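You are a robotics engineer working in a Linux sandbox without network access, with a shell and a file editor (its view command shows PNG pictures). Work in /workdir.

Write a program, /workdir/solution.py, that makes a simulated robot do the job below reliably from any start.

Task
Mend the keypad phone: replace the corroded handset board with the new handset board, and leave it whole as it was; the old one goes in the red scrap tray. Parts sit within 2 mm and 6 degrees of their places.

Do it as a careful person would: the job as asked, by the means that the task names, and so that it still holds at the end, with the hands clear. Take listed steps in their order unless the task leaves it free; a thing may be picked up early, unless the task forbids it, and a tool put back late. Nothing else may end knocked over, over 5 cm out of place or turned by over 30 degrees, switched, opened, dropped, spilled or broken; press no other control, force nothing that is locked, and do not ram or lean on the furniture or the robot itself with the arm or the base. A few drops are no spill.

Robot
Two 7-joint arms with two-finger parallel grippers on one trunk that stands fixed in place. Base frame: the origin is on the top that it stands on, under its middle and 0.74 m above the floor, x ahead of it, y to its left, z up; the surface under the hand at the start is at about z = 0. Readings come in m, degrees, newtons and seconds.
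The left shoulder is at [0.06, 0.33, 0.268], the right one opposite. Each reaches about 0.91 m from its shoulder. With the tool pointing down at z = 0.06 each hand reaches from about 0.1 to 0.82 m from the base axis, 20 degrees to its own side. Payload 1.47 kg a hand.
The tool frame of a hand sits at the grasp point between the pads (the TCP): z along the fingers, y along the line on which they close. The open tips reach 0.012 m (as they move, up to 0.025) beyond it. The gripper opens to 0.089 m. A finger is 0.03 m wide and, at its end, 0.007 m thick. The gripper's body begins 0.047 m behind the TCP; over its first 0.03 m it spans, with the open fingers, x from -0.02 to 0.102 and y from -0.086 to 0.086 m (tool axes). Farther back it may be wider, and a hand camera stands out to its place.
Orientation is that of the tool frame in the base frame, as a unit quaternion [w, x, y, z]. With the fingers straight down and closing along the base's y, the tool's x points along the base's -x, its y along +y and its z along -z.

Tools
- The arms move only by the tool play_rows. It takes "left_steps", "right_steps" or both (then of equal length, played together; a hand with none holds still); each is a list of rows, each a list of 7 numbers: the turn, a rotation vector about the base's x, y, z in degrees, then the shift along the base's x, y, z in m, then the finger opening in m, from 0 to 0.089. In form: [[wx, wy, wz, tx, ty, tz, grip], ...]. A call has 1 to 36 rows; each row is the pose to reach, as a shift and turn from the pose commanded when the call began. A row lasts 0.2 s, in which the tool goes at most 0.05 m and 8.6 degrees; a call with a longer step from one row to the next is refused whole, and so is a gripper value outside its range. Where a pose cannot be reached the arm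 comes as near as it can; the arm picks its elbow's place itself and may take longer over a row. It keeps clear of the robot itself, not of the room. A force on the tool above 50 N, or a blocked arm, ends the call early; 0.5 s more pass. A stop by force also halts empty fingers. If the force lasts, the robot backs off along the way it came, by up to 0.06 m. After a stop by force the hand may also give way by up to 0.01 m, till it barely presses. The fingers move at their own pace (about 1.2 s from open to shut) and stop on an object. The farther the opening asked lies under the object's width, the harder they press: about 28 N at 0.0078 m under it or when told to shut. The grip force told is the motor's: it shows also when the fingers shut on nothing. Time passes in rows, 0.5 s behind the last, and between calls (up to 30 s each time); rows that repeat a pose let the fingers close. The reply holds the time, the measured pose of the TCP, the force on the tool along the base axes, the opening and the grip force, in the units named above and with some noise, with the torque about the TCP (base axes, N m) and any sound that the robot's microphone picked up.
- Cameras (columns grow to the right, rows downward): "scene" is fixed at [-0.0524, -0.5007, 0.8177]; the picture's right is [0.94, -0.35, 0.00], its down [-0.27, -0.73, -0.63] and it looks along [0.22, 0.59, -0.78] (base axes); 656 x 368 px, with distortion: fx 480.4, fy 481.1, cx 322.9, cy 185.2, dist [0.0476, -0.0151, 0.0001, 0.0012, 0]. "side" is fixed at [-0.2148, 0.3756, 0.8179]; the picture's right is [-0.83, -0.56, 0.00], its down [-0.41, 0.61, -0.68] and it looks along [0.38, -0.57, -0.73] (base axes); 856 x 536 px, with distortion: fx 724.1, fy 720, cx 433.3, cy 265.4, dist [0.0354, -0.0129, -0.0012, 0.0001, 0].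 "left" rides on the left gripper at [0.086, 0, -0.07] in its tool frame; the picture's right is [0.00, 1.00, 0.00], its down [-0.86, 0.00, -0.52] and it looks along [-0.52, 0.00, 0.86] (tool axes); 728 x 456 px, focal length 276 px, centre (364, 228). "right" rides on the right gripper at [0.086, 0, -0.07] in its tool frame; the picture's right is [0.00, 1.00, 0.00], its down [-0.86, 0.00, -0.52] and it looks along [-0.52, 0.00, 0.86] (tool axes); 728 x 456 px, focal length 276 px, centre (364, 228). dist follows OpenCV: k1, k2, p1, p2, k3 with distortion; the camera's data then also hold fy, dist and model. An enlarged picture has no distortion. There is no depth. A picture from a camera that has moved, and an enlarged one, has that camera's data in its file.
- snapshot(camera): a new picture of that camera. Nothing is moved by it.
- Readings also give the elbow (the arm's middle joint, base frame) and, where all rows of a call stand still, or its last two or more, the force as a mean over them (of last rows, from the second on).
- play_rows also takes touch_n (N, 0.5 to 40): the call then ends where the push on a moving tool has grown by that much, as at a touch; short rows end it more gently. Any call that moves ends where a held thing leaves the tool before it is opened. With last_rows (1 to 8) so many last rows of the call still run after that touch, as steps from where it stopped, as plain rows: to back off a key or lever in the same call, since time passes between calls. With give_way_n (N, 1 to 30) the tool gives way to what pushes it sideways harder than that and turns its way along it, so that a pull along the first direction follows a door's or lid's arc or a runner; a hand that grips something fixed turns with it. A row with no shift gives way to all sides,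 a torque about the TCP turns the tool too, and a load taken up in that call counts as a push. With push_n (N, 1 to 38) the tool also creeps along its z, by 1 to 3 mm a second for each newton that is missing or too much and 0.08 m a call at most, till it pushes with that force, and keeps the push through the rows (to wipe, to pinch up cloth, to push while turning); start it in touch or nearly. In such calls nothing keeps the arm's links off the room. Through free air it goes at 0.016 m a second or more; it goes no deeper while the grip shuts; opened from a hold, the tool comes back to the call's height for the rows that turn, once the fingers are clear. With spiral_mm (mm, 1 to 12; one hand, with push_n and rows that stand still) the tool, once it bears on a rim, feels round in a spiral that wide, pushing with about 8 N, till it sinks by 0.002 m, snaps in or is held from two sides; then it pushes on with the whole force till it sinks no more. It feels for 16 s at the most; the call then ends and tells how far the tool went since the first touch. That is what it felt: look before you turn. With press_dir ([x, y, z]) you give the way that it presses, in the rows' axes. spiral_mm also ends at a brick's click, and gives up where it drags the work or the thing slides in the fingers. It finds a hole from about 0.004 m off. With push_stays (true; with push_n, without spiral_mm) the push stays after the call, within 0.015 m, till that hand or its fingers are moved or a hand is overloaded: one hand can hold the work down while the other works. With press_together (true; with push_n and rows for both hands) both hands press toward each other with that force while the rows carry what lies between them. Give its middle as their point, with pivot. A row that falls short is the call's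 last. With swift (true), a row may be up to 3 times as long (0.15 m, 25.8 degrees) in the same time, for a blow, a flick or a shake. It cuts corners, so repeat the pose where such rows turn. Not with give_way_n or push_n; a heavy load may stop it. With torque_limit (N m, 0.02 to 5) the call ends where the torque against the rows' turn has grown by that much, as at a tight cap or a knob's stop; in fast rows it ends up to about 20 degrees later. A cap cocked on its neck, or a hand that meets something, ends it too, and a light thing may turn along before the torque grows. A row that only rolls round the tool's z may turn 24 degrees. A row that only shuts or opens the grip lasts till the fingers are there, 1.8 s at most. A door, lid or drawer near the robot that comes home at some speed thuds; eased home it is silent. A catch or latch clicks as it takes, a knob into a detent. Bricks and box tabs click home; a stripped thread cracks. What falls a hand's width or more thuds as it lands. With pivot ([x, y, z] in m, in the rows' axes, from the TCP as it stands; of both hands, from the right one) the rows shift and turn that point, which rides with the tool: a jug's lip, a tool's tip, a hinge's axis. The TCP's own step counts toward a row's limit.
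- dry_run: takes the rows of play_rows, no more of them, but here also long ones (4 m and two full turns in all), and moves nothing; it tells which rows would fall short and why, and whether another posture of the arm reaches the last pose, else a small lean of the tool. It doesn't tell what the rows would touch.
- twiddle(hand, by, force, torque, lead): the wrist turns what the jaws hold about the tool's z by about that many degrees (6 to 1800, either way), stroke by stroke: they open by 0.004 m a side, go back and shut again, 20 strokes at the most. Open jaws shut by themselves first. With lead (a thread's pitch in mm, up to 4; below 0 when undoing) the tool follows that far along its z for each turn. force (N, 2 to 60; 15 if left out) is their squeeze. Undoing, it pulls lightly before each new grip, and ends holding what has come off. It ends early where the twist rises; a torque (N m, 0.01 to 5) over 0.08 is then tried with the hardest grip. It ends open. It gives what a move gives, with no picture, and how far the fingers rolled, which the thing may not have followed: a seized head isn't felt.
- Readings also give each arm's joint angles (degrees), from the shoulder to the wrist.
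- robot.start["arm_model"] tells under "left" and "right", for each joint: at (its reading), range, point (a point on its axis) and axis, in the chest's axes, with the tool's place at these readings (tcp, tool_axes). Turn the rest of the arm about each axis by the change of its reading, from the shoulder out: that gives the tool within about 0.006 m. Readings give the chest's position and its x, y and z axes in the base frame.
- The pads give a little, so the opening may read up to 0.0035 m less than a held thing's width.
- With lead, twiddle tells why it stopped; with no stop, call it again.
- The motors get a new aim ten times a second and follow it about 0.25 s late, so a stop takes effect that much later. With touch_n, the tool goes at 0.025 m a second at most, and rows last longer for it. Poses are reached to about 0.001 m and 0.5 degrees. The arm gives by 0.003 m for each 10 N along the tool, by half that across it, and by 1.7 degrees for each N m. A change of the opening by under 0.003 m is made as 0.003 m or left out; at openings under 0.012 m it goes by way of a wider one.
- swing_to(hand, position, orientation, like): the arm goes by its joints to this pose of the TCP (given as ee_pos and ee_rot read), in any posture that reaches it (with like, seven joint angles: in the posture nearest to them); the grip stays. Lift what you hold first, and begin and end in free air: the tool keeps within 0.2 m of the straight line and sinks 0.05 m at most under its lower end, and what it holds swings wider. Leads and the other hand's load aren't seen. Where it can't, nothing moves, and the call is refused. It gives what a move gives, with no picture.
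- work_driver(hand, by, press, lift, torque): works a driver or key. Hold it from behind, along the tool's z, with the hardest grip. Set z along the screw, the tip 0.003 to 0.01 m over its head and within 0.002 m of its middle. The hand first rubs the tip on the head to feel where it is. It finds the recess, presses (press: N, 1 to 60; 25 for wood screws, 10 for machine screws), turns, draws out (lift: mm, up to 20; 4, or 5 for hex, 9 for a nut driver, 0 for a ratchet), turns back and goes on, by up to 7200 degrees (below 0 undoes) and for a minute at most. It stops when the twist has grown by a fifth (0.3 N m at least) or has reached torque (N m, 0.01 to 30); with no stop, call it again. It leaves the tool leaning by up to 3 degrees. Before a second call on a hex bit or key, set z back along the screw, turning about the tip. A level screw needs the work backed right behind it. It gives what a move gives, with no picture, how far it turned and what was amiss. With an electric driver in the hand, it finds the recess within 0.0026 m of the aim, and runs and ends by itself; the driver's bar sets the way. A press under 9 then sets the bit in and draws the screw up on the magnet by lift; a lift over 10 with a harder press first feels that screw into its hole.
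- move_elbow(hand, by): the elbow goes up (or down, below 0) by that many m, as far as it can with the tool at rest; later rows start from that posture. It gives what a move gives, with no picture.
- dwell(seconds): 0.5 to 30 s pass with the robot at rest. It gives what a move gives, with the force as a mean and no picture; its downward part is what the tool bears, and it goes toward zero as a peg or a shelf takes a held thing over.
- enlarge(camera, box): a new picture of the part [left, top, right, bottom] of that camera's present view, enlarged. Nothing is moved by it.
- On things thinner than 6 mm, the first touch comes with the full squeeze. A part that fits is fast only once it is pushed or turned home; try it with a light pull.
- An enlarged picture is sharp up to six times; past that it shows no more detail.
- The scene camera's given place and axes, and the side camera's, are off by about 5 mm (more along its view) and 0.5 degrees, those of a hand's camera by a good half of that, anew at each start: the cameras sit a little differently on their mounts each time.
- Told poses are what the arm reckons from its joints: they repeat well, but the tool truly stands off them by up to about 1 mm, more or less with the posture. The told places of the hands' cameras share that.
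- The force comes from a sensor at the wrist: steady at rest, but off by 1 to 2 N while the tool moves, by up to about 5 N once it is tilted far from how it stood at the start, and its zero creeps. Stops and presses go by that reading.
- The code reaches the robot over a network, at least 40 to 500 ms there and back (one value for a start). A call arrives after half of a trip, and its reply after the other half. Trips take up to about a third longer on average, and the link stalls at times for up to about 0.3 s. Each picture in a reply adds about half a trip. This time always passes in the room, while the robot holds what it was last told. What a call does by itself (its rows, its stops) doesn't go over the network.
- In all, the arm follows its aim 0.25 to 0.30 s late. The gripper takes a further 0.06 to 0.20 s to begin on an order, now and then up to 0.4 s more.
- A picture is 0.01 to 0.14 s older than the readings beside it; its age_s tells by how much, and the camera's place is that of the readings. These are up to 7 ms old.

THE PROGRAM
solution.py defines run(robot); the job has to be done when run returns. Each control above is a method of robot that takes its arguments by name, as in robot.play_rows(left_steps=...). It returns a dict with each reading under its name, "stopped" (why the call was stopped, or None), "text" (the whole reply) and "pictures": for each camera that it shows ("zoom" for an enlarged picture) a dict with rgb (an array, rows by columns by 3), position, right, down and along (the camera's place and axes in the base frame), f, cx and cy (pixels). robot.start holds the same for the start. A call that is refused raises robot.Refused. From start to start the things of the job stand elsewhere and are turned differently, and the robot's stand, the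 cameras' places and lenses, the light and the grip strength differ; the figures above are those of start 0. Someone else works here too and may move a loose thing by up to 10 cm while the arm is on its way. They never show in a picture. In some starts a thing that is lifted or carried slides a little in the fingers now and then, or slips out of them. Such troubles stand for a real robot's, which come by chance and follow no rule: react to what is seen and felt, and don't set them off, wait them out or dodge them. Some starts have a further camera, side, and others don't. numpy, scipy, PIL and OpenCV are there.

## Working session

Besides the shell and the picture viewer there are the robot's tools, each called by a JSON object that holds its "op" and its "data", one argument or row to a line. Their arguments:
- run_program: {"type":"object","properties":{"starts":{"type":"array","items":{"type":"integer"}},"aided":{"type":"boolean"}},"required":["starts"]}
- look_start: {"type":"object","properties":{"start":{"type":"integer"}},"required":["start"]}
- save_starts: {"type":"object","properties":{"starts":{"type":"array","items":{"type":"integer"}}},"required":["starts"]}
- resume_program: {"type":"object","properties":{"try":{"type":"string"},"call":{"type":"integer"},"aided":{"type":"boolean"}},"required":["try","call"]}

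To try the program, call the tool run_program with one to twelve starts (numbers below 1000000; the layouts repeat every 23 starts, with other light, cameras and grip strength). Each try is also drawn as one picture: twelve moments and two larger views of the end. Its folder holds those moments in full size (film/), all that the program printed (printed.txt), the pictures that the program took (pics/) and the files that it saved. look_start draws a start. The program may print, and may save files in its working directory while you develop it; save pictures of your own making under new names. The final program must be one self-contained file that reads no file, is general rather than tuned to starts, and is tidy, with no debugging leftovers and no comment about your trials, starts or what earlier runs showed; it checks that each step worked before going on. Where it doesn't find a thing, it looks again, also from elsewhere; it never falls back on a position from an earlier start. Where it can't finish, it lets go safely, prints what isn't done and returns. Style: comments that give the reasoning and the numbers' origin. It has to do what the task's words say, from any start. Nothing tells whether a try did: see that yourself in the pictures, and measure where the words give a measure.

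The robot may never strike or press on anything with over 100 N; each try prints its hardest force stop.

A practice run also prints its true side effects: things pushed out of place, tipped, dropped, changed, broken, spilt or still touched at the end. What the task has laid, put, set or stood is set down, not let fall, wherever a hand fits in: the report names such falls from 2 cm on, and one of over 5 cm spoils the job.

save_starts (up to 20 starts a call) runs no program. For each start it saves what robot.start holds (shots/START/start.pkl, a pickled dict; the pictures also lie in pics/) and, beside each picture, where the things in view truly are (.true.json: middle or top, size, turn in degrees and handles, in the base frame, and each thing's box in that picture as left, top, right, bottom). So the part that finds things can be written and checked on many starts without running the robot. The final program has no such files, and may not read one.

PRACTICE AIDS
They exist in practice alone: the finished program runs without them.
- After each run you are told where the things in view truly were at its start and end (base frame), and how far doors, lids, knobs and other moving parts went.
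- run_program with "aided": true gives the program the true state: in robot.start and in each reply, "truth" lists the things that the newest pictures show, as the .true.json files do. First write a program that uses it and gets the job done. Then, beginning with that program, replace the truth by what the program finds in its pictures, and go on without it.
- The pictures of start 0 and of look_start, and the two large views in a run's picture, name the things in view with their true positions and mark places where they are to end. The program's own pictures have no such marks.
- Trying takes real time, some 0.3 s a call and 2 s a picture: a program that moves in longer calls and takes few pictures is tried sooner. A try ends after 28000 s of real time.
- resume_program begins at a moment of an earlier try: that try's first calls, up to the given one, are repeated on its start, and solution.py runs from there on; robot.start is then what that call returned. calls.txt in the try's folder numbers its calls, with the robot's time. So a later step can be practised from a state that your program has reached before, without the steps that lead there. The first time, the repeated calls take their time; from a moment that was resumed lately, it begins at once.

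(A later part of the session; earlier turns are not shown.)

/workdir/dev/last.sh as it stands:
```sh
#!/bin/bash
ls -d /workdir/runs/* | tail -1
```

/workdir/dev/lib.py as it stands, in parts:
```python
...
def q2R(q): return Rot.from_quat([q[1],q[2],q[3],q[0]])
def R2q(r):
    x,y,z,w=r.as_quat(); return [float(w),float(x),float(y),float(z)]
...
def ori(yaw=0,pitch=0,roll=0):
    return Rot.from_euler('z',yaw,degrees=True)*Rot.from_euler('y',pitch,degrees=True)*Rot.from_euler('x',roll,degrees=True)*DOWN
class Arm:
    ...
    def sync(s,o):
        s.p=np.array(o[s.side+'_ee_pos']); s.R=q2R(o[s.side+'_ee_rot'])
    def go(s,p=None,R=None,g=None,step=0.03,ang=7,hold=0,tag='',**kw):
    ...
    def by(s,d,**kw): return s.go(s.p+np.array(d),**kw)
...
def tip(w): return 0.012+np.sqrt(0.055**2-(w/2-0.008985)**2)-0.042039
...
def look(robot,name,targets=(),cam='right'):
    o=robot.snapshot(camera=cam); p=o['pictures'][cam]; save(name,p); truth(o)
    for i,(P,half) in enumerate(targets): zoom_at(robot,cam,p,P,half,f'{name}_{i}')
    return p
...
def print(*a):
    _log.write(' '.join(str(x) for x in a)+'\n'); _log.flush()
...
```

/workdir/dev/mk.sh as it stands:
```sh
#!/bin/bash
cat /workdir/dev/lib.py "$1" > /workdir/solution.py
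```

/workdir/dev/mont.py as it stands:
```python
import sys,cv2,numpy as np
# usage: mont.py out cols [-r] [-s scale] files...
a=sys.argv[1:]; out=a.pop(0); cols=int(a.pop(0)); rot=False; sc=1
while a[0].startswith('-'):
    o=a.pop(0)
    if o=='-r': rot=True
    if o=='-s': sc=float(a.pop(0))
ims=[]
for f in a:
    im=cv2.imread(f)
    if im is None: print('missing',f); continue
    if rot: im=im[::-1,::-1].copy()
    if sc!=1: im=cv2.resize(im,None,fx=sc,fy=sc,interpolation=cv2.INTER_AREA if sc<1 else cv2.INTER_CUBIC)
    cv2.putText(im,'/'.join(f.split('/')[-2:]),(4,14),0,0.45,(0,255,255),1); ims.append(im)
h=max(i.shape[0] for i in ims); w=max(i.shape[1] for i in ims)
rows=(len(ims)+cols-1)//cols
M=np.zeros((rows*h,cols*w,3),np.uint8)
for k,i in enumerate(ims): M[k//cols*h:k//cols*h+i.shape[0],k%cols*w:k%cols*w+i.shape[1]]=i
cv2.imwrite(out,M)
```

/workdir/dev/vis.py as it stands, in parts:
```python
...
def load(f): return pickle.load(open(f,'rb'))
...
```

```bash
cd /workdir; cat > dev/e9.py <<'E'
def settle(R,p,Rt,tol=0.0003,n=6):
    p=np.array(p)
    for i in range(n):
        o=R.last; e=p-np.array(o['right_ee_pos'])
        if np.abs(e[:2]).max()<tol: break
        R.go(p+[0.003*np.cos(i*2.4),0.003*np.sin(i*2.4),0.003],Rt); R.go(p,Rt,tag='settle')
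def run(robot):
    R=Arm(robot,'right'); R.g=0.089; R.p=np.array([0.18,0,0.085]); R.R=ori(180)
    Y=0.0006
    R.go([0.19,Y,0.075],g=0.045)
    z=0.031+tip(0.045)
    R.go([0.19,Y,z]); settle(R,[0.19,Y,z],ori(180))
    look(robot,'ob_a',[([0.21,0,0.027],200)])
    o=R.by([0,0,-0.009],step=0.0005,touch_n=1.5,tag='old touch'); print('tip z',o['right_ee_pos'][2]-tip(0.045))
    R.by([0,0,0.001],tag='back')
    o=R.go(g=0.038,hold=2,tag='grip')
    look(robot,'ob_g',[([0.22,0,0.027],200)])
    if o['right_grip_width']>0.044: return
    R.by([0,0,0.006],step=0.001,touch_n=5,tag='lift'); R.by([0,0,0.04],tag='lift')
    look(robot,'ob_h',[([0.22,0,0.07],200)])
    R.go([0.27,-0.207,0.1],ori(96),tag='tray')
    look(robot,'tray_a')
    R.go([0.27,-0.207,0.012+tip(0.042)],tag='tray')
    o=R.by([0,0,-0.009],step=0.0007,touch_n=1.5,tag='tray touch'); print('tip z',o['right_ee_pos'][2]-tip(0.042))
    R.by([0,0,0.0005]); R.go(g=0.05,hold=1,tag='open'); R.go([0.27,-0.207,0.1])
    look(robot,'tray_b')
    R.go([0.15,-0.139,0.1],ori(172),g=0.089,tag='new')
    look(robot,'nb_a',[([0.108,-0.139,0.015],130)])
    R.go([0.09,-0.139,0.08],ori(172),tag='new')
    look(robot,'nb_b',[([0.108,-0.139,0.015],170),([0.14,-0.143,0.015],90),([0.075,-0.135,0.015],70)])
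    R.go([0.108,-0.139,0.02+tip(0.054)],g=0.054,tag='new')
    look(robot,'nb_c',[([0.135,-0.143,0.015],200)])
    R.go([0.108,-0.139,0.012+tip(0.042)],step=0.001,touch_n=1.5,tag='new')
    o=R.go(g=0.038,hold=2,tag='grip')
    look(robot,'nb_g',[([0.135,-0.143,0.015],200)])
    R.by([0,0,0.05],tag='lift')
    look(robot,'nb_h',[([0.135,-0.143,0.065],200)])
    R.go([0.19,Y,0.085],ori(180))
    z=0.030+tip(0.042)
    R.go([0.19,Y,z]); settle(R,[0.19,Y,z],ori(180))
    look(robot,'nb_i',[([0.22,0,0.03],200)])
    o=R.by([0,0,-0.009],step=0.0005,touch_n=2,tag='in touch'); print('tip z',o['right_ee_pos'][2]-tip(0.042))
    look(robot,'nb_j',[([0.22,0,0.03],200)])
    R.go(g=0.046,hold=1,tag='open'); R.go([0.19,Y,0.085],ori(180)); R.go([0.18,0,0.085],g=0.089)
    look(robot,'nb_k',[([0.195,0,0.027],200),([0.235,0,0.027],80),([0.15,0,0.027],70)])
E
bash dev/mk.sh dev/e9.py
```

```text
(no output)
```

{"op": "resume_program", "data": {
  "try": "007_start0",
  "call": 137,
  "aided": true
}}

```text
start 0: the program ran to its end; ended at 276 s after 65 calls; force stops 0; side effects: none; picture: runs/011_start0/film.png
truly, at the start (base frame, m): new handset board middle [0.108, -0.139, 0.015], turned -98.0 degrees; keypad middle [0.163, 0.0, 0.031], turned -90.0 degrees; small display middle [0.211, 0.0, 0.029], turned -90.0 degrees; front cover middle [0.19, 0.0, 0.029], turned -90.0 degrees; scrap top [0.27, -0.207, 0.006], turned -84.0 degrees; leaflet middle [0.486, 0.122, 0.133], turned -89.0 degrees; red scrap tray middle [0.27, -0.207, 0.015], turned -84.0 degrees; washer middle [0.247, -0.447, 0.015], turned -90.0 degrees; washer middle [0.247, -0.492, 0.015], turned -90.0 degrees; clamp jaw middle [0.18, -0.451, 0.015], turned -90.0 degrees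; purple board rest middle [0.103, -0.176, 0.008], turned -98.0 degrees; cream cover rest middle [0.185, 0.185, 0.008], turned -90.0 degrees; thumb nut middle [0.247, -0.56, 0.014], turned -90.0 degrees; grey clamp rest middle [0.185, -0.515, 0.008], turned -90.0 degrees
truly, at the end (base frame, m): new handset board middle [0.108, -0.139, 0.015], turned -98.0 degrees; keypad middle [0.124, 0.139, 0.017], turned -90.0 degrees; small display middle [0.2, 0.14, 0.016], turned -90.0 degrees; receiver capsule middle [0.26, 0.14, 0.016], turned -90.0 degrees; front cover middle [0.185, 0.214, 0.01], turned -90.0 degrees; corroded handset board middle [0.19, 0.0, 0.027], turned -90.0 degrees; scrap top [0.269, -0.207, 0.006], turned -84.0 degrees; cream cover rest middle [0.185, 0.185, 0.008], turned -90.0 degrees; purple board rest middle [0.103, -0.176, 0.008], turned -98.0 degrees; red scrap tray middle [0.269, -0.207, 0.015], turned -84.0 degrees; leaflet middle [0.486, 0.122, 0.133], turned -89.0 degrees; brown return box right front ear middle [0.271, 0.631, 0.002], turned to -0.0 degrees (shut 90.0, open 0.0); mended orange phone middle [0.15, 0.465, 0.008], turned -90.0 degrees; brown return box inner wall middle [0.15, 0.577, 0.002], turned to -0.0 degrees (shut 90.0, open 0.0); brown return box wall top middle [0.15, 0.605, 0.002], turned to -0.0 degrees (shut 90.0, open 0.0); leaflet middle [0.469, 0.8, 0.133], turned -90.0 degrees
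truly, parts that move: brown return box right front ear turns from 90 (shut) to 0 (open) degrees: -0 at the start, -0 to -0 on the way, -0 at the end; brown return box inner wall turns from 90 (shut) to 0 (open) degrees: -0 at the start, -0 to -0 on the way, -0 at the end; brown return box wall top turns from 90 (shut) to 0 (open) degrees: -0 at the start, -0 to -0 on the way, -0 at the end
```

```bash
cd /workdir; cat runs/011_start0/log.txt | cut -c1-250; python3 dev/mont.py pics/m.png 2 runs/011_start0/ob_a_0.png runs/011_start0/ob_g_0.png runs/011_start0/ob_a.png runs/011_start0/ob_g.png
```

```text
  T new hands [0.108, -0.139, 0.015] -98.0 0 | keypad [0.124, 0.139, 0.017] -90.0 0 | small dis [0.2, 0.14, 0.016] -90.0 0 | receiver  [0.26, 0.14, 0.016] -90.0 0 | front cov [0.185, 0.214, 0.01] -90.0 0 | corroded  [0.19, 0.0, 0.027] -90.0 0
old touch 203.1 [0.1903, 0.001, 0.0501] [-0.11, 0.0, -0.11] F [0.4, 0.0, 0.7] T [0.02, 0.05, 0.01] w 0.0452 0.5 stopped in row 11 (right hand): the force on the tool change
tip z 0.026825354701633844
back 204.3 [0.1902, 0.0007, 0.0508] [-0.11, 0.0, -0.11] F [0.1, 0.3, 0.6] T [-0.03, 0.0, 0.0] w 0.0452 0.1 
grip 206.4 [0.1906, 0.0008, 0.0529] [-0.0, -0.0, -0.11] F [0.1, 0.2, 0.6] T [-0.03, 0.02, 0.0] w 0.038 0.0 stopped in row 1 (right hand): the held thing left the tool;
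  T new hands [0.108, -0.139, 0.015] -98.0 0 | keypad [0.124, 0.139, 0.017] -90.0 0 | small dis [0.2, 0.14, 0.016] -90.0 0 | receiver  [0.26, 0.14, 0.016] -90.0 0 | front cov [0.185, 0.214, 0.01] -90.0 0 | corroded  [0.19, 0.0, 0.027] -90.0 0
lift 209.7 [0.1908, 0.0011, 0.0595] [-0.0, -0.11, -0.11] F [0.3, 0.0, 0.1] T [0.02, 0.03, 0.0] w 0.038 0.0 
lift 211.0 [0.1899, 0.0004, 0.0992] [-0.0, -0.11, 0.0] F [0.2, -0.1, 0.0] T [0.03, 0.02, 0.0] w 0.038 0.0 
  T new hands [0.108, -0.139, 0.015] -98.0 0 | keypad [0.124, 0.139, 0.017] -90.0 0 | small dis [0.2, 0.14, 0.016] -90.0 0 | receiver  [0.26, 0.14, 0.016] -90.0 0 | front cov [0.185, 0.214, 0.01] -90.0 0 | corroded  [0.19, 0.0, 0.027] -90.0 0
tray 215.5 [0.2698, -0.2075, 0.1002] [-0.13, 0.13, -84.09] F [0.0, 0.2, 0.3] T [0.0, -0.02, 0.0] w 0.038 0.0 
  T new hands [0.108, -0.139, 0.015] -98.0 0 | keypad [0.124, 0.139, 0.017] -90.0 0 | small dis [0.2, 0.14, 0.016] -90.0 0 | receiver  [0.26, 0.14, 0.016] -90.0 0 | front cov [0.185, 0.214, 0.01] -90.0 0 | corroded  [0.19, 0.0, 0.027] -90.0 0
tray 217.8 [0.2695, -0.2066, 0.0355] [-0.13, 0.0, -84.0] F [0.2, 0.0, -0.2] T [0.02, 0.04, 0.01] w 0.038 0.0 
tray touch 220.6 [0.2703, -0.2066, 0.0308] [0.13, -0.13, -84.0] F [0.2, 0.1, 0.7] T [-0.01, 0.02, 0.01] w 0.038 0.1 stopped in row 10 (right hand): the force on the tool change
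tip z 0.0071674081193784656
open 223.3 [0.2703, -0.2066, 0.0308] [0.13, -0.13, -84.0] F [0.0, 0.2, 0.4] T [-0.02, -0.02, 0.01] w 0.0499 0.1 
  T new hands [0.108, -0.139, 0.015] -98.0 0 | keypad [0.124, 0.139, 0.017] -90.0 0 | small dis [0.2, 0.14, 0.016] -90.0 0 | receiver  [0.26, 0.14, 0.016] -90.0 0 | front cov [0.185, 0.214, 0.01] -90.0 0 | corroded  [0.19, 0.0, 0.027] -90.0 0
new 228.8 [0.1498, -0.1394, 0.1001] [-0.0, -0.11, -8.02] F [0.3, -0.1, 0.2] T [0.04, 0.03, 0.0] w 0.0887 0.0 
  T new hands [0.108, -0.139, 0.015] -98.0 0 | keypad [0.124, 0.139, 0.017] -90.0 0 | small dis [0.2, 0.14, 0.016] -90.0 0 | receiver  [0.26, 0.14, 0.016] -90.0 0 | front cov [0.185, 0.214, 0.01] -90.0 0 | corroded  [0.19, 0.0, 0.027] -90.0 0
new 231.5 [0.0899, -0.1395, 0.0796] [-0.0, -0.34, -7.91] F [0.6, 0.0, 0.5] T [0.02, 0.08, 0.0] w 0.0887 0.0 
  T new hands [0.108, -0.139, 0.015] -98.0 0 | keypad [0.124, 0.139, 0.017] -90.0 0 | small dis [0.2, 0.14, 0.016] -90.0 0 | receiver  [0.26, 0.14, 0.016] -90.0 0 | front cov [0.185, 0.214, 0.01] -90.0 0 | corroded  [0.19, 0.0, 0.027] -90.0 0
new 235.7 [0.0911, -0.139, 0.0765] [-0.0, -0.11, -7.91] F [0.3, 0.0, 0.3] T [0.01, 0.02, 0.01] w 0.0539 0.0 
     ["right hand out of reach, approached as far as the arm can: row 1 (row 1: the arm would meet the robot's body; short by 0.017 m and 0.0 degrees)"]
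  T new hands [0.108, -0.139, 0.015] -98.0 0 | keypad [0.124, 0.139, 0.017] -90.0 0 | small dis [0.2, 0.14, 0.016] -90.0 0 | receiver  [0.26, 0.14, 0.016] -90.0 0 | front cov [0.185, 0.214, 0.01] -90.0 0 | corroded  [0.19, 0.0, 0.027] -90.0 0
new 239.0 [0.0912, -0.1391, 0.0754] [-0.0, -0.11, -7.91] F [-0.1, 0.0, 0.2] T [0.01, -0.02, 0.01] w 0.0539 0.1 
     ["right hand out of reach, approached as far as the arm can: row 5 (row 5: the arm would meet the robot's body; short by 0.004 m and 0.0 degrees)"]
grip 240.9 [0.0912, -0.1391, 0.0753] [-0.0, -0.11, -7.91] F [0.2, -0.3, 0.1] T [0.04, 0.01, 0.01] w 0.038 0.2 
  T new hands [0.108, -0.139, 0.015] -98.0 0 | keypad [0.124, 0.139, 0.017] -90.0 0 | small dis [0.2, 0.14, 0.016] -90.0 0 | receiver  [0.26, 0.14, 0.016] -90.0 0 | front cov [0.185, 0.214, 0.01] -90.0 0 | corroded  [0.19, 0.0, 0.027] -90.0 0
lift 243.4 [0.0917, -0.1389, 0.1253] [0.11, -0.11, -7.91] F [0.4, 0.0, 0.0] T [0.02, 0.04, 0.0] w 0.038 0.0 
  T new hands [0.108, -0.139, 0.015] -98.0 0 | keypad [0.124, 0.139, 0.017] -90.0 0 | small dis [0.2, 0.14, 0.016] -90.0 0 | receiver  [0.26, 0.14, 0.016] -90.0 0 | front cov [0.185, 0.214, 0.01] -90.0 0 | corroded  [0.19, 0.0, 0.027] -90.0 0
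settle 250.8 [0.1734, 0.0009, 0.0933] [-0.23, -0.11, 0.23] F [0.1, 0.2, 0.4] T [-0.01, 0.0, 0.01] w 0.038 0.0 
settle 253.1 [0.1735, 0.0004, 0.0934] [-0.23, 0.0, 0.23] F [0.0, 0.2, 0.4] T [-0.02, 0.0, 0.01] w 0.038 0.1 
settle 255.4 [0.1732, 0.0005, 0.0932] [-0.23, -0.11, 0.23] F [0.1, -0.1, 0.4] T [0.03, 0.01, 0.01] w 0.038 0.3 
settle 257.7 [0.1734, 0.0001, 0.0934] [-0.23, -0.11, 0.23] F [0.0, -0.2, 0.5] T [0.04, -0.02, 0.01] w 0.038 0.2 
settle 259.9 [0.1736, 0.0003, 0.094] [-0.23, -0.11, 0.23] F [-0.2, -0.1, 0.5] T [0.03, -0.04, 0.01] w 0.038 0.0 
settle 262.3 [0.1733, 0.0006, 0.0935] [-0.23, -0.11, 0.23] F [0.1, 0.1, 0.5] T [-0.01, 0.0, 0.02] w 0.038 0.2 
  T new hands [0.108, -0.139, 0.015] -98.0 0 | keypad [0.124, 0.139, 0.017] -90.0 0 | small dis [0.2, 0.14, 0.016] -90.0 0 | receiver  [0.26, 0.14, 0.016] -90.0 0 | front cov [0.185, 0.214, 0.01] -90.0 0 | corroded  [0.19, 0.0, 0.027] -90.0 0
in touch 268.0 [0.1733, 0.0003, 0.0846] [-0.23, -0.11, 0.23] F [0.2, 0.2, 0.3] T [-0.03, 0.02, 0.0] w 0.038 0.1 
tip z 0.06096740811937846
  T new hands [0.108, -0.139, 0.015] -98.0 0 | keypad [0.124, 0.139, 0.017] -90.0 0 | small dis [0.2, 0.14, 0.016] -90.0 0 | receiver  [0.26, 0.14, 0.016] -90.0 0 | front cov [0.185, 0.214, 0.01] -90.0 0 | corroded  [0.19, 0.0, 0.027] -90.0 0
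open 271.0 [0.1732, 0.0002, 0.0846] [-0.23, -0.11, 0.23] F [0.2, 0.1, 0.5] T [-0.01, 0.02, 0.0] w 0.0461 0.0 
  T new hands [0.108, -0.139, 0.015] -98.0 0 | keypad [0.124, 0.139, 0.017] -90.0 0 | small dis [0.2, 0.14, 0.016] -90.0 0 | receiver  [0.26, 0.14, 0.016] -90.0 0 | front cov [0.185, 0.214, 0.01] -90.0 0 | corroded  [0.19, 0.0, 0.027] -90.0 0
```

View /workdir/pics/m.png

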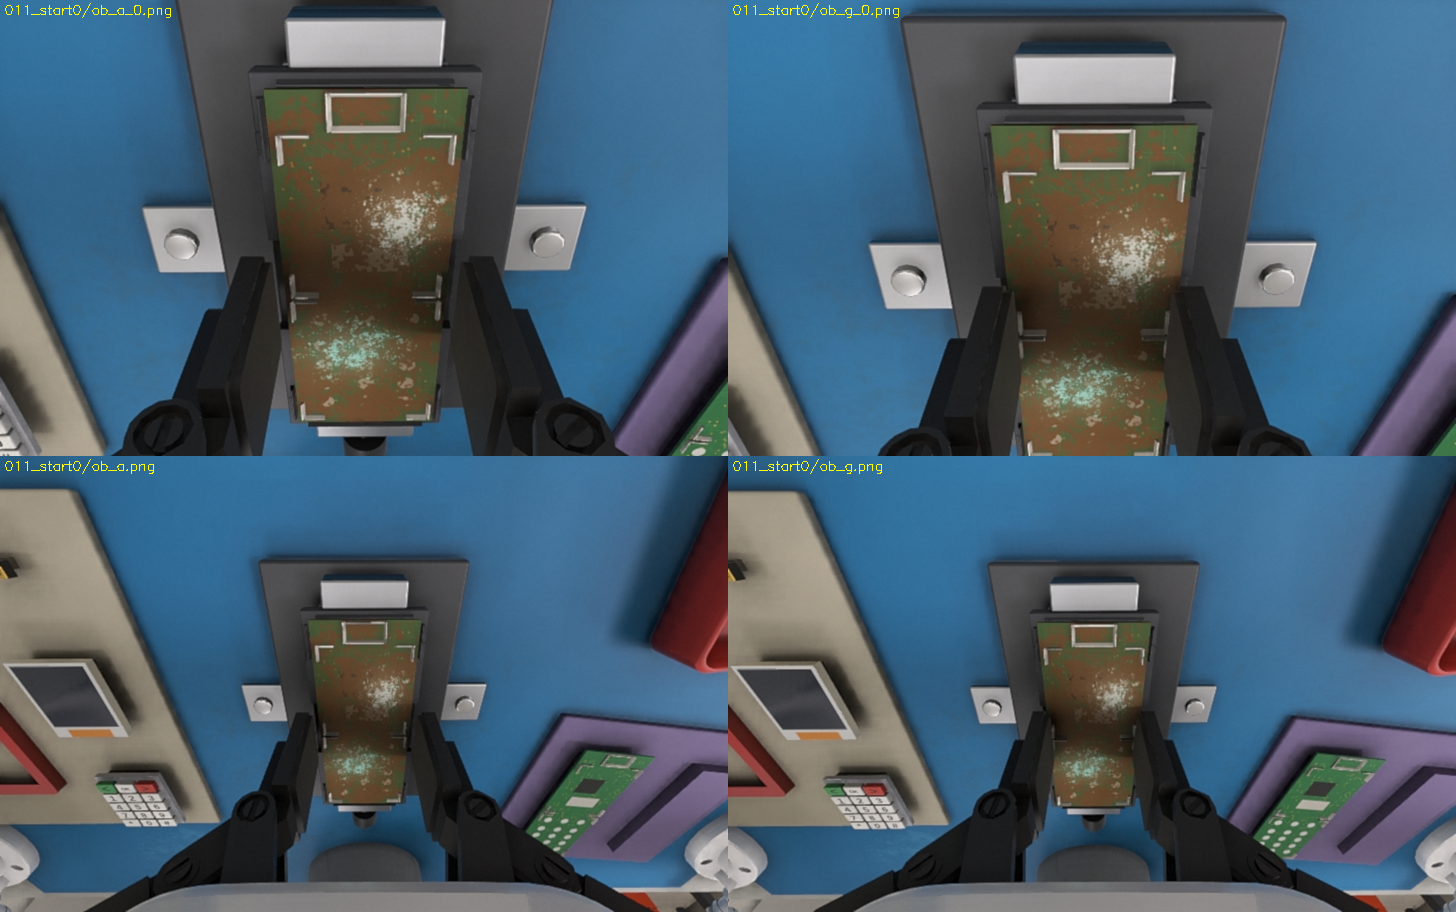

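```bash
cd /workdir; python3 dev/mont.py pics/m.png 2 runs/006_start0/sd_2.png runs/006_start0/in2_2.png runs/006_start0/sd_1.png runs/006_start0/sd_3.png runs/007_start0/brd_g_0.png runs/007_start0/brd_g.png; ls runs/003_start0 runs/004_start0
```

```text
runs/003_start0:
calls.txt
film
film.png
leaf.pkl
leaf.png
leaf0.pkl
leaf0.png
leaf1.pkl
leaf1.png
leaf2.pkl
leaf2.png
leaf3.pkl
leaf3.png
leaf4.pkl
leaf4.png
leaf5.pkl
leaf5.png
leafz.pkl
leafz.png
ph.pkl
ph.png
phz.pkl
phz.png
pics
printed.txt
rest.pkl
rest.png
scene_ph.pkl
scene_ph.png
side_nb.pkl
side_nb.png
side_ph.pkl
side_ph.png
solution.py

runs/004_start0:
calls.txt
film
film.png
leaf.pkl
leaf.png
leaf0.pkl
leaf0.png
leaf1.pkl
leaf1.png
leaf2.pkl
leaf2.png
leaf3.pkl
leaf3.png
pics
pole.pkl
pole.png
pole2.pkl
pole2.png
printed.txt
s1.pkl
s1.png
s1z.pkl
s1z.png
s1z1.pkl
s1z1.png
s1z2.pkl
s1z2.png
solution.py
```

View /workdir/pics/m.png

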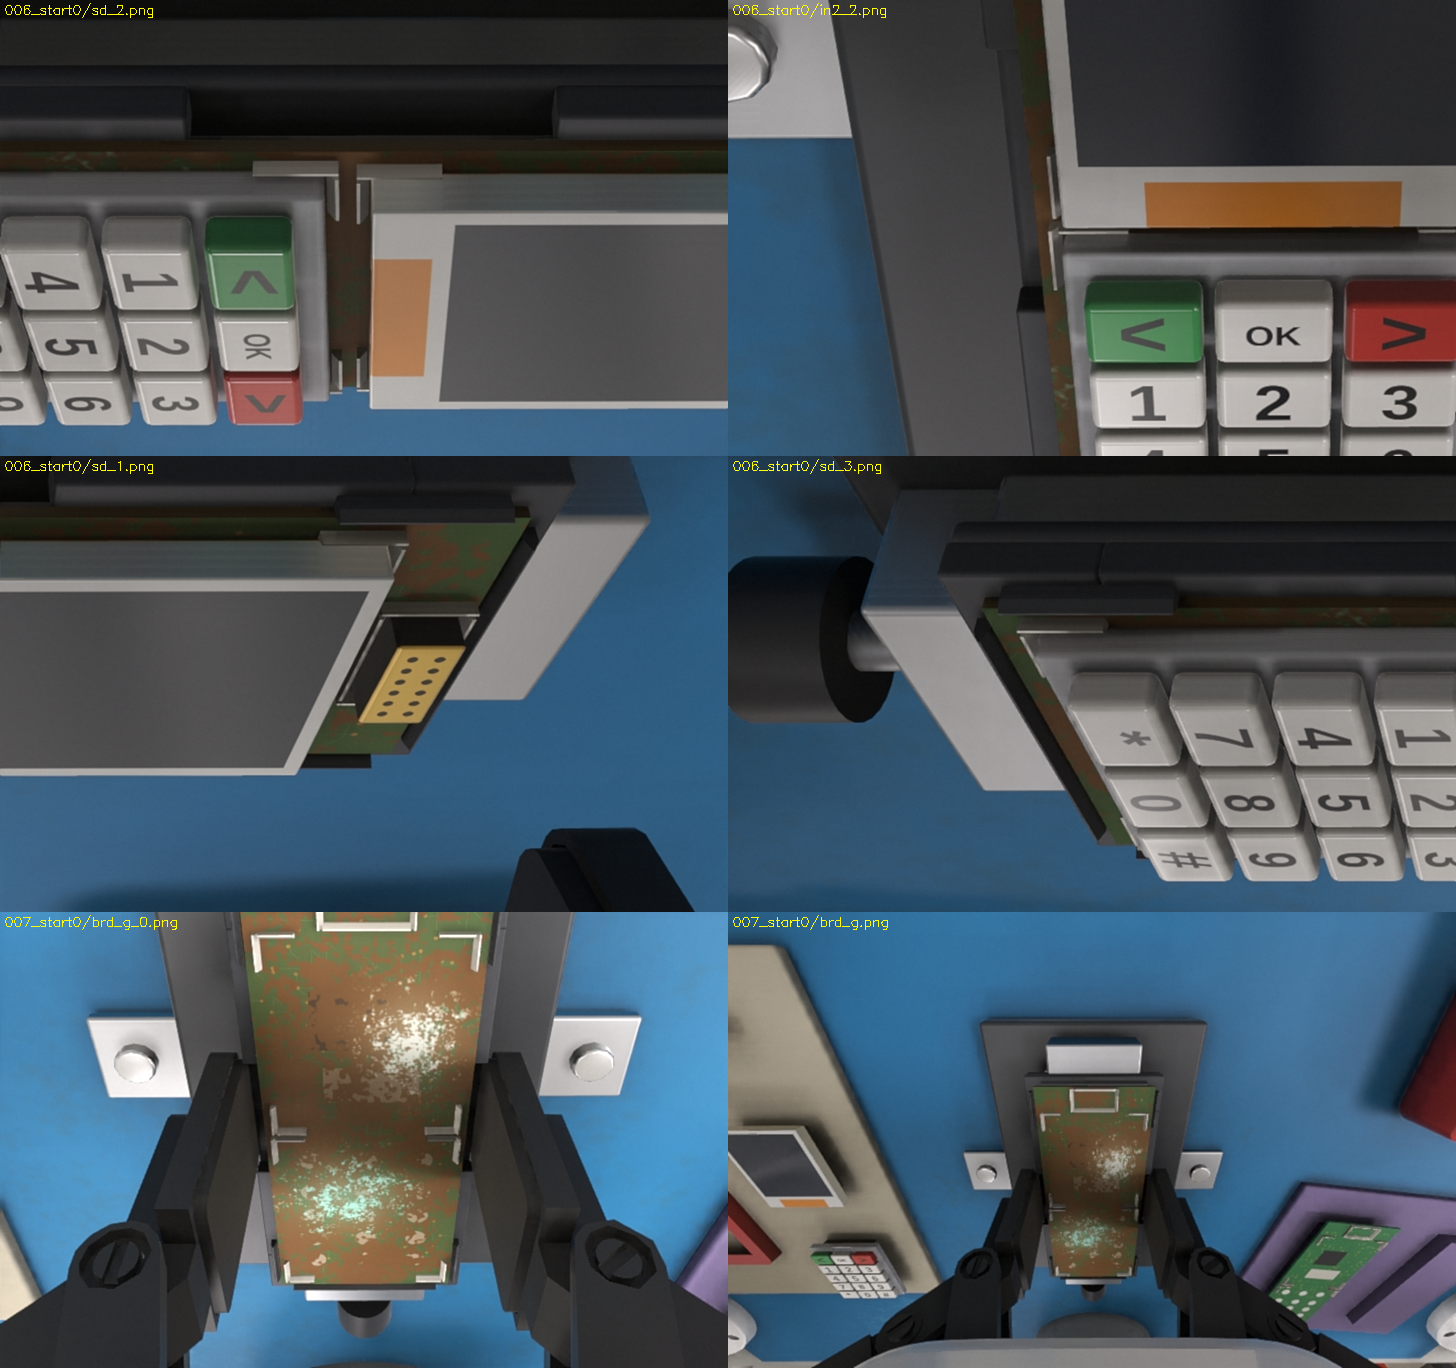

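```bash
cd /workdir; ls runs/011_start0/film; python3 - <<'E'
import pickle
st=pickle.load(open('shots/0/start.pkl','rb'))
print(st['arm_model']['right']); print(st['arm_model']['left']['range']); print(st.keys())
E
```

```text
00_110s.png
01_124s.png
02_131s.png
03_147s.png
04_155s.png
05_174s.png
06_184s.png
07_206s.png
08_218s.png
09_242s.png
10_255s.png
11_276s.png
{'at': [75.96, -39.12, -47.36, 132.16, -28.29, 78.1, -137.87], 'range': [[-175.0, 175.0], [-116.0, 118.0], [-175.0, 175.0], [-3.0, 181.0], [-175.0, 175.0], [-95.0, 178.0], [-175.0, 175.0]], 'point': [[0.06, -0.33, 0.0], [0.06, -0.33, 0.0], [0.0152, -0.5093, 0.2274], [0.0593, -0.4919, 0.2498], [0.343, -0.285, 0.2467], [0.343, -0.285, 0.2467], [0.3996, -0.2339, 0.1499]], 'axis': [[0.0, 0.0, 1.0], [-0.9701, 0.2426, 0.0], [-0.153, -0.612, 0.7759], [-0.5187, 0.718, 0.4641], [0.7262, 0.6565, -0.204], [-0.6706, 0.7419, 0.0002], [0.0015, 0.0016, -1.0]], 'slides': [False, False, False, False, False, False, False], 'tcp': [0.3998, -0.2337, 0.0001], 'tool_axes': [[-1.0, 0.0004, -0.0015], [0.0004, 1.0, 0.0016], [0.0015, 0.0016, -1.0]]}
[[-175.0, 175.0], [-116.0, 118.0], [-175.0, 175.0], [-3.0, 181.0], [-175.0, 175.0], [-95.0, 178.0], [-175.0, 175.0]]
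dict_keys(['stopped', 'text', 'clock', 'left_ee_pos', 'left_ee_rot', 'left_contact_force', 'left_torque', 'left_grip_width', 'left_finger_force', 'left_joint angles', 'left_elbow', 'right_ee_pos', 'right_ee_rot', 'right_contact_force', 'right_torque', 'right_grip_width', 'right_finger_force', 'right_joint angles', 'right_elbow', 'chest position', 'chest axes', 'pictures', 'arm_model'])
```

View /workdir/runs/011_start0/film.png

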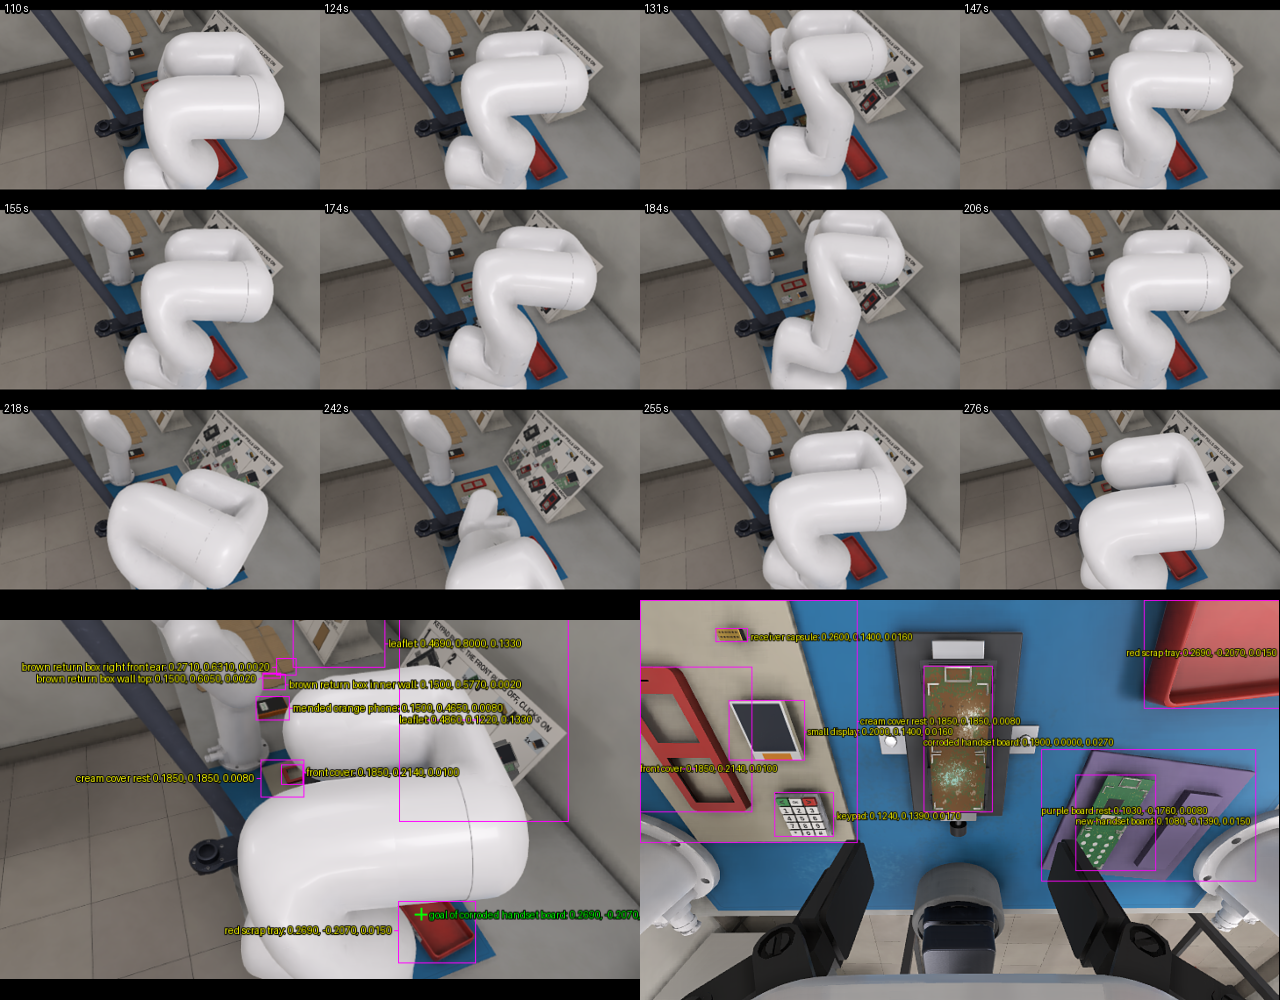

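```bash
cd /workdir; cat > dev/e10.py <<'E'
def dry(robot,A,p,R):
    w=(R*A.R.inv()).as_rotvec(degrees=True); d=np.array(p)-A.p
    rows=[[*map(float,w),float(d[0]),float(d[1]),float(d[2]+0.05),0.05],[*map(float,w),*map(float,d),0.05]]
    try: return robot.dry_run(**{A.side+'_steps':rows})['text'].replace('\n',' | ')
    except robot.Refused as e: return 'REF '+str(e)
def run(robot):
    R=Arm(robot,'right'); R.g=0.089; R.p=np.array([0.18,0,0.085]); R.R=ori(180)
    Y=0.0006
    R.go([0.19,Y,0.075],g=0.045)
    for dx in (-2,-1.5,-1,-0.5,0,0.5,1,1.5,2):
        R.go([0.19+dx*1e-3+0.003,Y+0.002,0.056],ori(180)); R.go([0.19+dx*1e-3,Y,0.052])
        o=R.by([0,0,-0.009],step=0.0005,touch_n=1.5,tag='probe'); print(dx,'tip z',o['right_ee_pos'][2]-tip(0.045))
    R.go([0.19,0,0.09],ori(180),tag='up'); print(R.last['right_joint angles'])
    for p in [(0.114,-0.145),(0.108,-0.139),(0.1,-0.1),(0.086,-0.101),(0.056,-0.118),(0.047,-0.147),(0.15,-0.15),(0.13,-0.14),(0.15,-0.2)]:
        for yaw in (180,0):
            print('R',p,yaw,dry(robot,R,[*p,0.036],ori(yaw)))
    R.go([0.25,-0.2,0.2]); R.go([0.35,-0.3,0.3])
    L=Arm(robot,'left')
    o=robot.swing_to(hand='left',position=[0.2,0.05,0.25],orientation=R2q(ori(180)),like=[-66,-20,0,145,0,55,-66]); L.sync(o); print(o['left_joint angles'])
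    L.go([0.19,0,0.1],tag='L'); print(L.last['left_joint angles'])
    for p in [(0.114,-0.145),(0.108,-0.139),(0.1,-0.1),(0.086,-0.101),(0.056,-0.118),(0.047,-0.147),(0.15,-0.15),(0.05,-0.2),(0.0,-0.15),(0.15,-0.2),(0.27,-0.22),(0.125,0.14),(0.185,0.215),(0.2,0.14),(0.26,0.14)]:
        for yaw in (180,0):
            print('L',p,yaw,dry(robot,L,[*p,0.036],ori(yaw)))
E
bash dev/mk.sh dev/e10.py
```

```text
(no output)
```

{"op": "resume_program", "data": {
  "try": "007_start0",
  "call": 137
}}

```text
start 0: the program ran to its end; ended at 270 s after 81 calls; force stops 0; side effects: none; picture: runs/012_start0/film.png
truly, at the start (base frame, m): new handset board middle [0.108, -0.139, 0.015], turned -98.0 degrees; keypad middle [0.163, 0.0, 0.031], turned -90.0 degrees; small display middle [0.211, 0.0, 0.029], turned -90.0 degrees; front cover middle [0.19, 0.0, 0.029], turned -90.0 degrees; scrap top [0.27, -0.207, 0.006], turned -84.0 degrees; leaflet middle [0.486, 0.122, 0.133], turned -89.0 degrees; red scrap tray middle [0.27, -0.207, 0.015], turned -84.0 degrees; washer middle [0.247, -0.447, 0.015], turned -90.0 degrees; washer middle [0.247, -0.492, 0.015], turned -90.0 degrees; clamp jaw middle [0.18, -0.451, 0.015], turned -90.0 degrees; purple board rest middle [0.103, -0.176, 0.008], turned -98.0 degrees; cream cover rest middle [0.185, 0.185, 0.008], turned -90.0 degrees; thumb nut middle [0.247, -0.56, 0.014], turned -90.0 degrees; grey clamp rest middle [0.185, -0.515, 0.008], turned -90.0 degrees
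truly, at the end (base frame, m): new handset board middle [0.108, -0.139, 0.015], turned -98.0 degrees; keypad middle [0.124, 0.139, 0.017], turned -90.0 degrees; small display middle [0.2, 0.14, 0.016], turned -90.0 degrees; receiver capsule middle [0.26, 0.14, 0.016], turned -90.0 degrees; front cover middle [0.185, 0.214, 0.01], turned -90.0 degrees; corroded handset board middle [0.19, 0.0, 0.027], turned -90.0 degrees; scrap top [0.27, -0.207, 0.006], turned -84.0 degrees; cream cover rest middle [0.185, 0.185, 0.008], turned -90.0 degrees; purple board rest middle [0.103, -0.176, 0.008], turned -98.0 degrees; red scrap tray middle [0.27, -0.207, 0.015], turned -84.0 degrees; leaflet middle [0.486, 0.122, 0.133], turned -89.0 degrees; washer middle [0.247, -0.447, 0.015], turned -90.0 degrees; washer middle [0.247, -0.492, 0.015], turned -90.0 degrees; clamp jaw middle [0.18, -0.451, 0.015], turned -90.0 degrees; clamp jaw middle [0.12, -0.451, 0.015], turned -90.0 degrees; thumb nut middle [0.247, -0.56, 0.014], turned -90.0 degrees
truly, parts that move: brown return box right front ear turns from 90 (shut) to 0 (open) degrees: -0 at the start, -0 to -0 on the way, -0 at the end; brown return box inner wall turns from 90 (shut) to 0 (open) degrees: -0 at the start, -0 to -0 on the way, -0 at the end; brown return box wall top turns from 90 (shut) to 0 (open) degrees: -0 at the start, -0 to -0 on the way, -0 at the end
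```

```bash
cd /workdir; cat $(bash dev/last.sh)/log.txt | cut -c1-420
```

```text
probe 201.9 [0.1876, 0.0004, 0.0504] [-0.11, 0.0, 0.0] F [-0.2, -0.1, 0.8] T [0.03, -0.03, 0.01] w 0.0452 0.0 stopped in row 6 (right hand): the force on the tool changed
-2 tip z 0.027125354701633846
probe 206.1 [0.1889, 0.0008, 0.05] [-0.11, 0.0, -0.11] F [0.0, 0.2, 0.6] T [-0.01, -0.02, 0.0] w 0.0452 0.2 stopped in row 5 (right hand): the force on the tool changed
-1.5 tip z 0.026725354701633848
probe 210.8 [0.1892, 0.0004, 0.0502] [0.34, -0.11, 0.0] F [0.0, -0.1, 0.6] T [0.01, -0.01, 0.01] w 0.0452 0.1 stopped in row 7 (right hand): the force on the tool changed
-1 tip z 0.026925354701633847
probe 215.2 [0.1895, 0.0011, 0.05] [-0.11, 0.11, 0.0] F [0.2, 0.0, 0.8] T [0.01, -0.01, 0.0] w 0.0452 0.1 stopped in row 6 (right hand): the force on the tool changed
-0.5 tip z 0.026725354701633848
probe 219.4 [0.1899, 0.0002, 0.0502] [-0.11, 0.0, 0.0] F [0.2, 0.2, 0.2] T [-0.02, 0.01, 0.0] w 0.0452 0.2 stopped in row 5 (right hand): the force on the tool changed
0 tip z 0.026925354701633847
probe 224.1 [0.1901, 0.0008, 0.0499] [-0.23, 0.11, 0.0] F [0.1, 0.6, 0.7] T [-0.03, 0.0, 0.01] w 0.0452 0.4 stopped in row 7 (right hand): the force on the tool changed
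0.5 tip z 0.026625354701633845
probe 228.4 [0.1911, 0.0007, 0.05] [0.34, -0.11, 0.0] F [0.1, 0.2, 0.4] T [0.0, 0.0, 0.01] w 0.0452 0.2 stopped in row 6 (right hand): the force on the tool changed
1 tip z 0.026725354701633848
probe 232.8 [0.1915, 0.0009, 0.0501] [-0.11, 0.0, 0.0] F [0.1, 0.1, 1.4] T [0.02, 0.0, 0.0] w 0.0452 0.3 stopped in row 6 (right hand): the force on the tool changed
1.5 tip z 0.026825354701633844
probe 237.2 [0.1919, 0.0002, 0.0499] [0.23, -0.11, 0.11] F [0.0, 0.3, 0.5] T [0.01, -0.02, 0.01] w 0.0452 0.3 stopped in row 6 (right hand): the force on the tool changed
2 tip z 0.026625354701633845
up 238.5 [0.1893, -0.0007, 0.0899] [-0.11, 0.0, 0.0] F [0.0, 0.0, -0.1] T [0.02, -0.02, 0.0] w 0.0452 0.1 
[48.0, -8.5, 21.1, 151.3, 5.0, 36.8, 64.8]
R (0.114, -0.145) 180 every row is in reach
R (0.114, -0.145) 0 right hand would fall short: row 1, 2 (row 1: the arm would meet the robot's body; short by 0.041 m and 45.0 degrees; another posture of the arm reaches the last pose)
R (0.108, -0.139) 180 every row is in reach
R (0.108, -0.139) 0 right hand would fall short: row 1, 2 (row 1: the arm would meet the robot's body; short by 0.04 m and 44.0 degrees; another posture of the arm reaches the last pose)
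R (0.1, -0.1) 180 every row is in reach
R (0.1, -0.1) 0 right hand would fall short: row 1, 2 (row 1: the arm would meet the robot's body; short by 0.028 m and 37.0 degrees; another posture of the arm reaches the last pose)
R (0.086, -0.101) 180 every row is in reach
R (0.086, -0.101) 0 right hand would fall short: row 1, 2 (row 1: the arm would meet the robot's body; short by 0.032 m and 39.0 degrees; another posture of the arm reaches the last pose)
R (0.056, -0.118) 180 every row is in reach
R (0.056, -0.118) 0 right hand would fall short: row 1, 2 (row 1: the arm would meet the robot's body; short by 0.046 m and 46.0 degrees; another posture of the arm reaches the last pose)
R (0.047, -0.147) 180 right hand would fall short: row 2 (row 2: the arm would meet the robot's body; short by 0.016 m and 0.0 degrees; another posture of the arm reaches the last pose)
R (0.047, -0.147) 0 right hand would fall short: row 1, 2 (row 1: the arm would meet the robot's body; short by 0.065 m and 57.0 degrees; another posture of the arm reaches the last pose)
R (0.15, -0.15) 180 every row is in reach
R (0.15, -0.15) 0 right hand would fall short: row 1, 2 (row 1: the arm would meet the robot's body; short by 0.033 m and 38.0 degrees; another posture of the arm reaches the last pose)
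R (0.13, -0.14) 180 every row is in reach
R (0.13, -0.14) 0 right hand would fall short: row 1, 2 (row 1: the arm would meet the robot's body; short by 0.034 m and 40.0 degrees; another posture of the arm reaches the last pose)
R (0.15, -0.2) 180 right hand would fall short: row 2 (row 2: joint 2, 4 at its end (1 is at the shoulder); short by 0.031 m and 0.0 degrees; another posture of the arm reaches the last pose)
R (0.15, -0.2) 0 right hand would fall short: row 1, 2 (row 1: the arm would meet the robot's body; short by 0.051 m and 44.0 degrees; another posture of the arm reaches the last pose)
[-26.9, -81.1, 51.3, 136.3, 54.3, 108.4, 7.7]
L 257.6 [0.1904, -0.0002, 0.0999] [0.23, 0.11, 0.0] F [-0.2, -0.1, -0.2] T [0.01, -0.02, 0.02] w 0.0887 0.1 
[-21.0, -84.4, 76.9, 143.2, 76.0, 93.4, 14.8]
L (0.114, -0.145) 180 every row is in reach
L (0.114, -0.145) 0 left hand would fall short: row 1, 2 (row 1: the arm would meet the robot's body; short by 0.043 m and 47.0 degrees; another posture of the arm reaches the last pose)
L (0.108, -0.139) 180 every row is in reach
L (0.108, -0.139) 0 left hand would fall short: row 1, 2 (row 1: the arm would meet the robot's body; short by 0.042 m and 47.0 degrees; another posture of the arm reaches the last pose)
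L (0.1, -0.1) 180 every row is in reach
L (0.1, -0.1) 0 left hand would fall short: row 1, 2 (row 1: the arm would meet the robot's body; short by 0.032 m and 42.0 degrees; another posture of the arm reaches the last pose)
L (0.086, -0.101) 180 every row is in reach
L (0.086, -0.101) 0 left hand would fall short: row 1, 2 (row 1: the arm would meet the robot's body; short by 0.036 m and 44.0 degrees; another posture of the arm reaches the last pose)
L (0.056, -0.118) 180 every row is in reach
L (0.056, -0.118) 0 left hand would fall short: row 1, 2 (row 1: the arm would meet the robot's body; short by 0.048 m and 49.0 degrees; another posture of the arm reaches the last pose)
L (0.047, -0.147) 180 every row is in reach
L (0.047, -0.147) 0 left hand would fall short: row 1, 2 (row 1: the arm would meet the robot's body; short by 0.061 m and 54.0 degrees; another posture of the arm reaches the last pose)
L (0.15, -0.15) 180 every row is in reach
L (0.15, -0.15) 0 left hand would fall short: row 1, 2 (row 1: the arm would meet the robot's body; short by 0.039 m and 45.0 degrees; another posture of the arm reaches the last pose)
L (0.05, -0.2) 180 left hand would fall short: row 1, 2 (row 1: the arm would meet the other arm; short by 0.032 m and 0.0 degrees; no clear posture reaches the last pose from here; it does with the tool turned by [-30.0, 0.0, 0.0] degrees about the base axes)
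L (0.05, -0.2) 0 left hand would fall short: row 1, 2 (row 1: the arm would meet the robot's body; short by 0.08 m and 58.0 degrees; no clear posture reaches the last pose from here; it does with the tool turned by [-21.0, 21.0, 0.0] degrees about the base axes)
L (0.0, -0.15) 180 every row is in reach
L (0.0, -0.15) 0 left hand would fall short: row 1, 2 (row 1: joint 7 at its end (1 is at the shoulder); short by 0.06 m and 45.0 degrees; another posture of the arm reaches the last pose)
L (0.15, -0.2) 180 every row is in reach
L (0.15, -0.2) 0 left hand would fall short: row 1, 2 (row 1: the arm would meet the robot's body; short by 0.056 m and 49.0 degrees; another posture of the arm reaches the last pose)
L (0.27, -0.22) 180 every row is in reach
L (0.27, -0.22) 0 left hand would fall short: row 1, 2 (row 1: the arm would meet the robot's body; short by 0.049 m and 38.0 degrees; another posture of the arm reaches the last pose)
L (0.125, 0.14) 180 left hand would fall short: row 2 (row 2: the arm would meet the robot's body; short by 0.02 m and 0.0 degrees; another posture of the arm reaches the last pose)
L (0.125, 0.14) 0 left hand would fall short: row 1, 2 (row 1: the arm would meet the robot's body; short by 0.034 m and 40.0 degrees; another posture of the arm reaches the last pose)
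L (0.185, 0.215) 180 left hand would fall short: row 1, 2 (row 1: the arm would meet the robot's body; short by 0.031 m and 0.0 degrees; another posture of the arm reaches the last pose)
L (0.185, 0.215) 0 left hand would fall short: row 1, 2 (row 1: the arm would meet the robot's body; short by 0.044 m and 37.0 degrees; another posture of the arm reaches the last pose)
L (0.2, 0.14) 180 every row is in reach
L (0.2, 0.14) 0 left hand would fall short: row 1, 2 (row 1: the arm would meet the robot's body; short by 0.014 m and 18.0 degrees; another posture of the arm reaches the last pose)
L (0.26, 0.14) 180 every row is in reach
L (0.26, 0.14) 0 left hand would fall short: row 2 (row 2: the arm would meet the robot's body; short by 0.038 m and 0.0 degrees; another posture of the arm reaches the last pose)
```

```bash
cd /workdir; cat > dev/e11.py <<'E'
def corner(o,c): return (np.array(o['right_ee_pos'])+q2R(o['right_ee_rot']).apply(c)).round(4).tolist()
def run(robot):
    R=Arm(robot,'right'); R.g=0.089; R.p=np.array([0.18,0,0.085]); R.R=ori(180)
    Y=0.0006; w=0.045
    R.go([0.19,Y,0.075],g=w)
    for s in (1,-1):
        Q=Rot.from_euler('y',12*s,degrees=True)*ori(180)
        cs=[np.array([a,0,tip(w)]) for a in (0.015,-0.015)]
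        c=min(cs,key=lambda c:Q.apply(c)[2]); sg=np.sign(Q.apply(c-[0,0,tip(w)])[0])
        R.go(np.array([0.19+sg*0.008,Y,0.035])-Q.apply(c),Q)
        R.go(np.array([0.19+sg*0.008,Y,0.029])-Q.apply(c),Q)
        o=R.by([0,0,-0.011],step=0.0005,touch_n=1.5,tag='down'); print(s,sg,'corner',corner(o,c))
        look(robot,f'n{s}',[([0.205,0.022,0.025],61)])
        R.by([0,0,0.001])
        o=R.by([sg*0.012,0,0],step=0.0005,touch_n=1.5,tag='side'); print(s,sg,'corner',corner(o,c))
        look(robot,f'm{s}',[([0.205,0.022,0.025],61)])
        R.by([-sg*0.002,0,0]); R.by([0,0,0.015])
E
bash dev/mk.sh dev/e11.py
```

```text
(no output)
```

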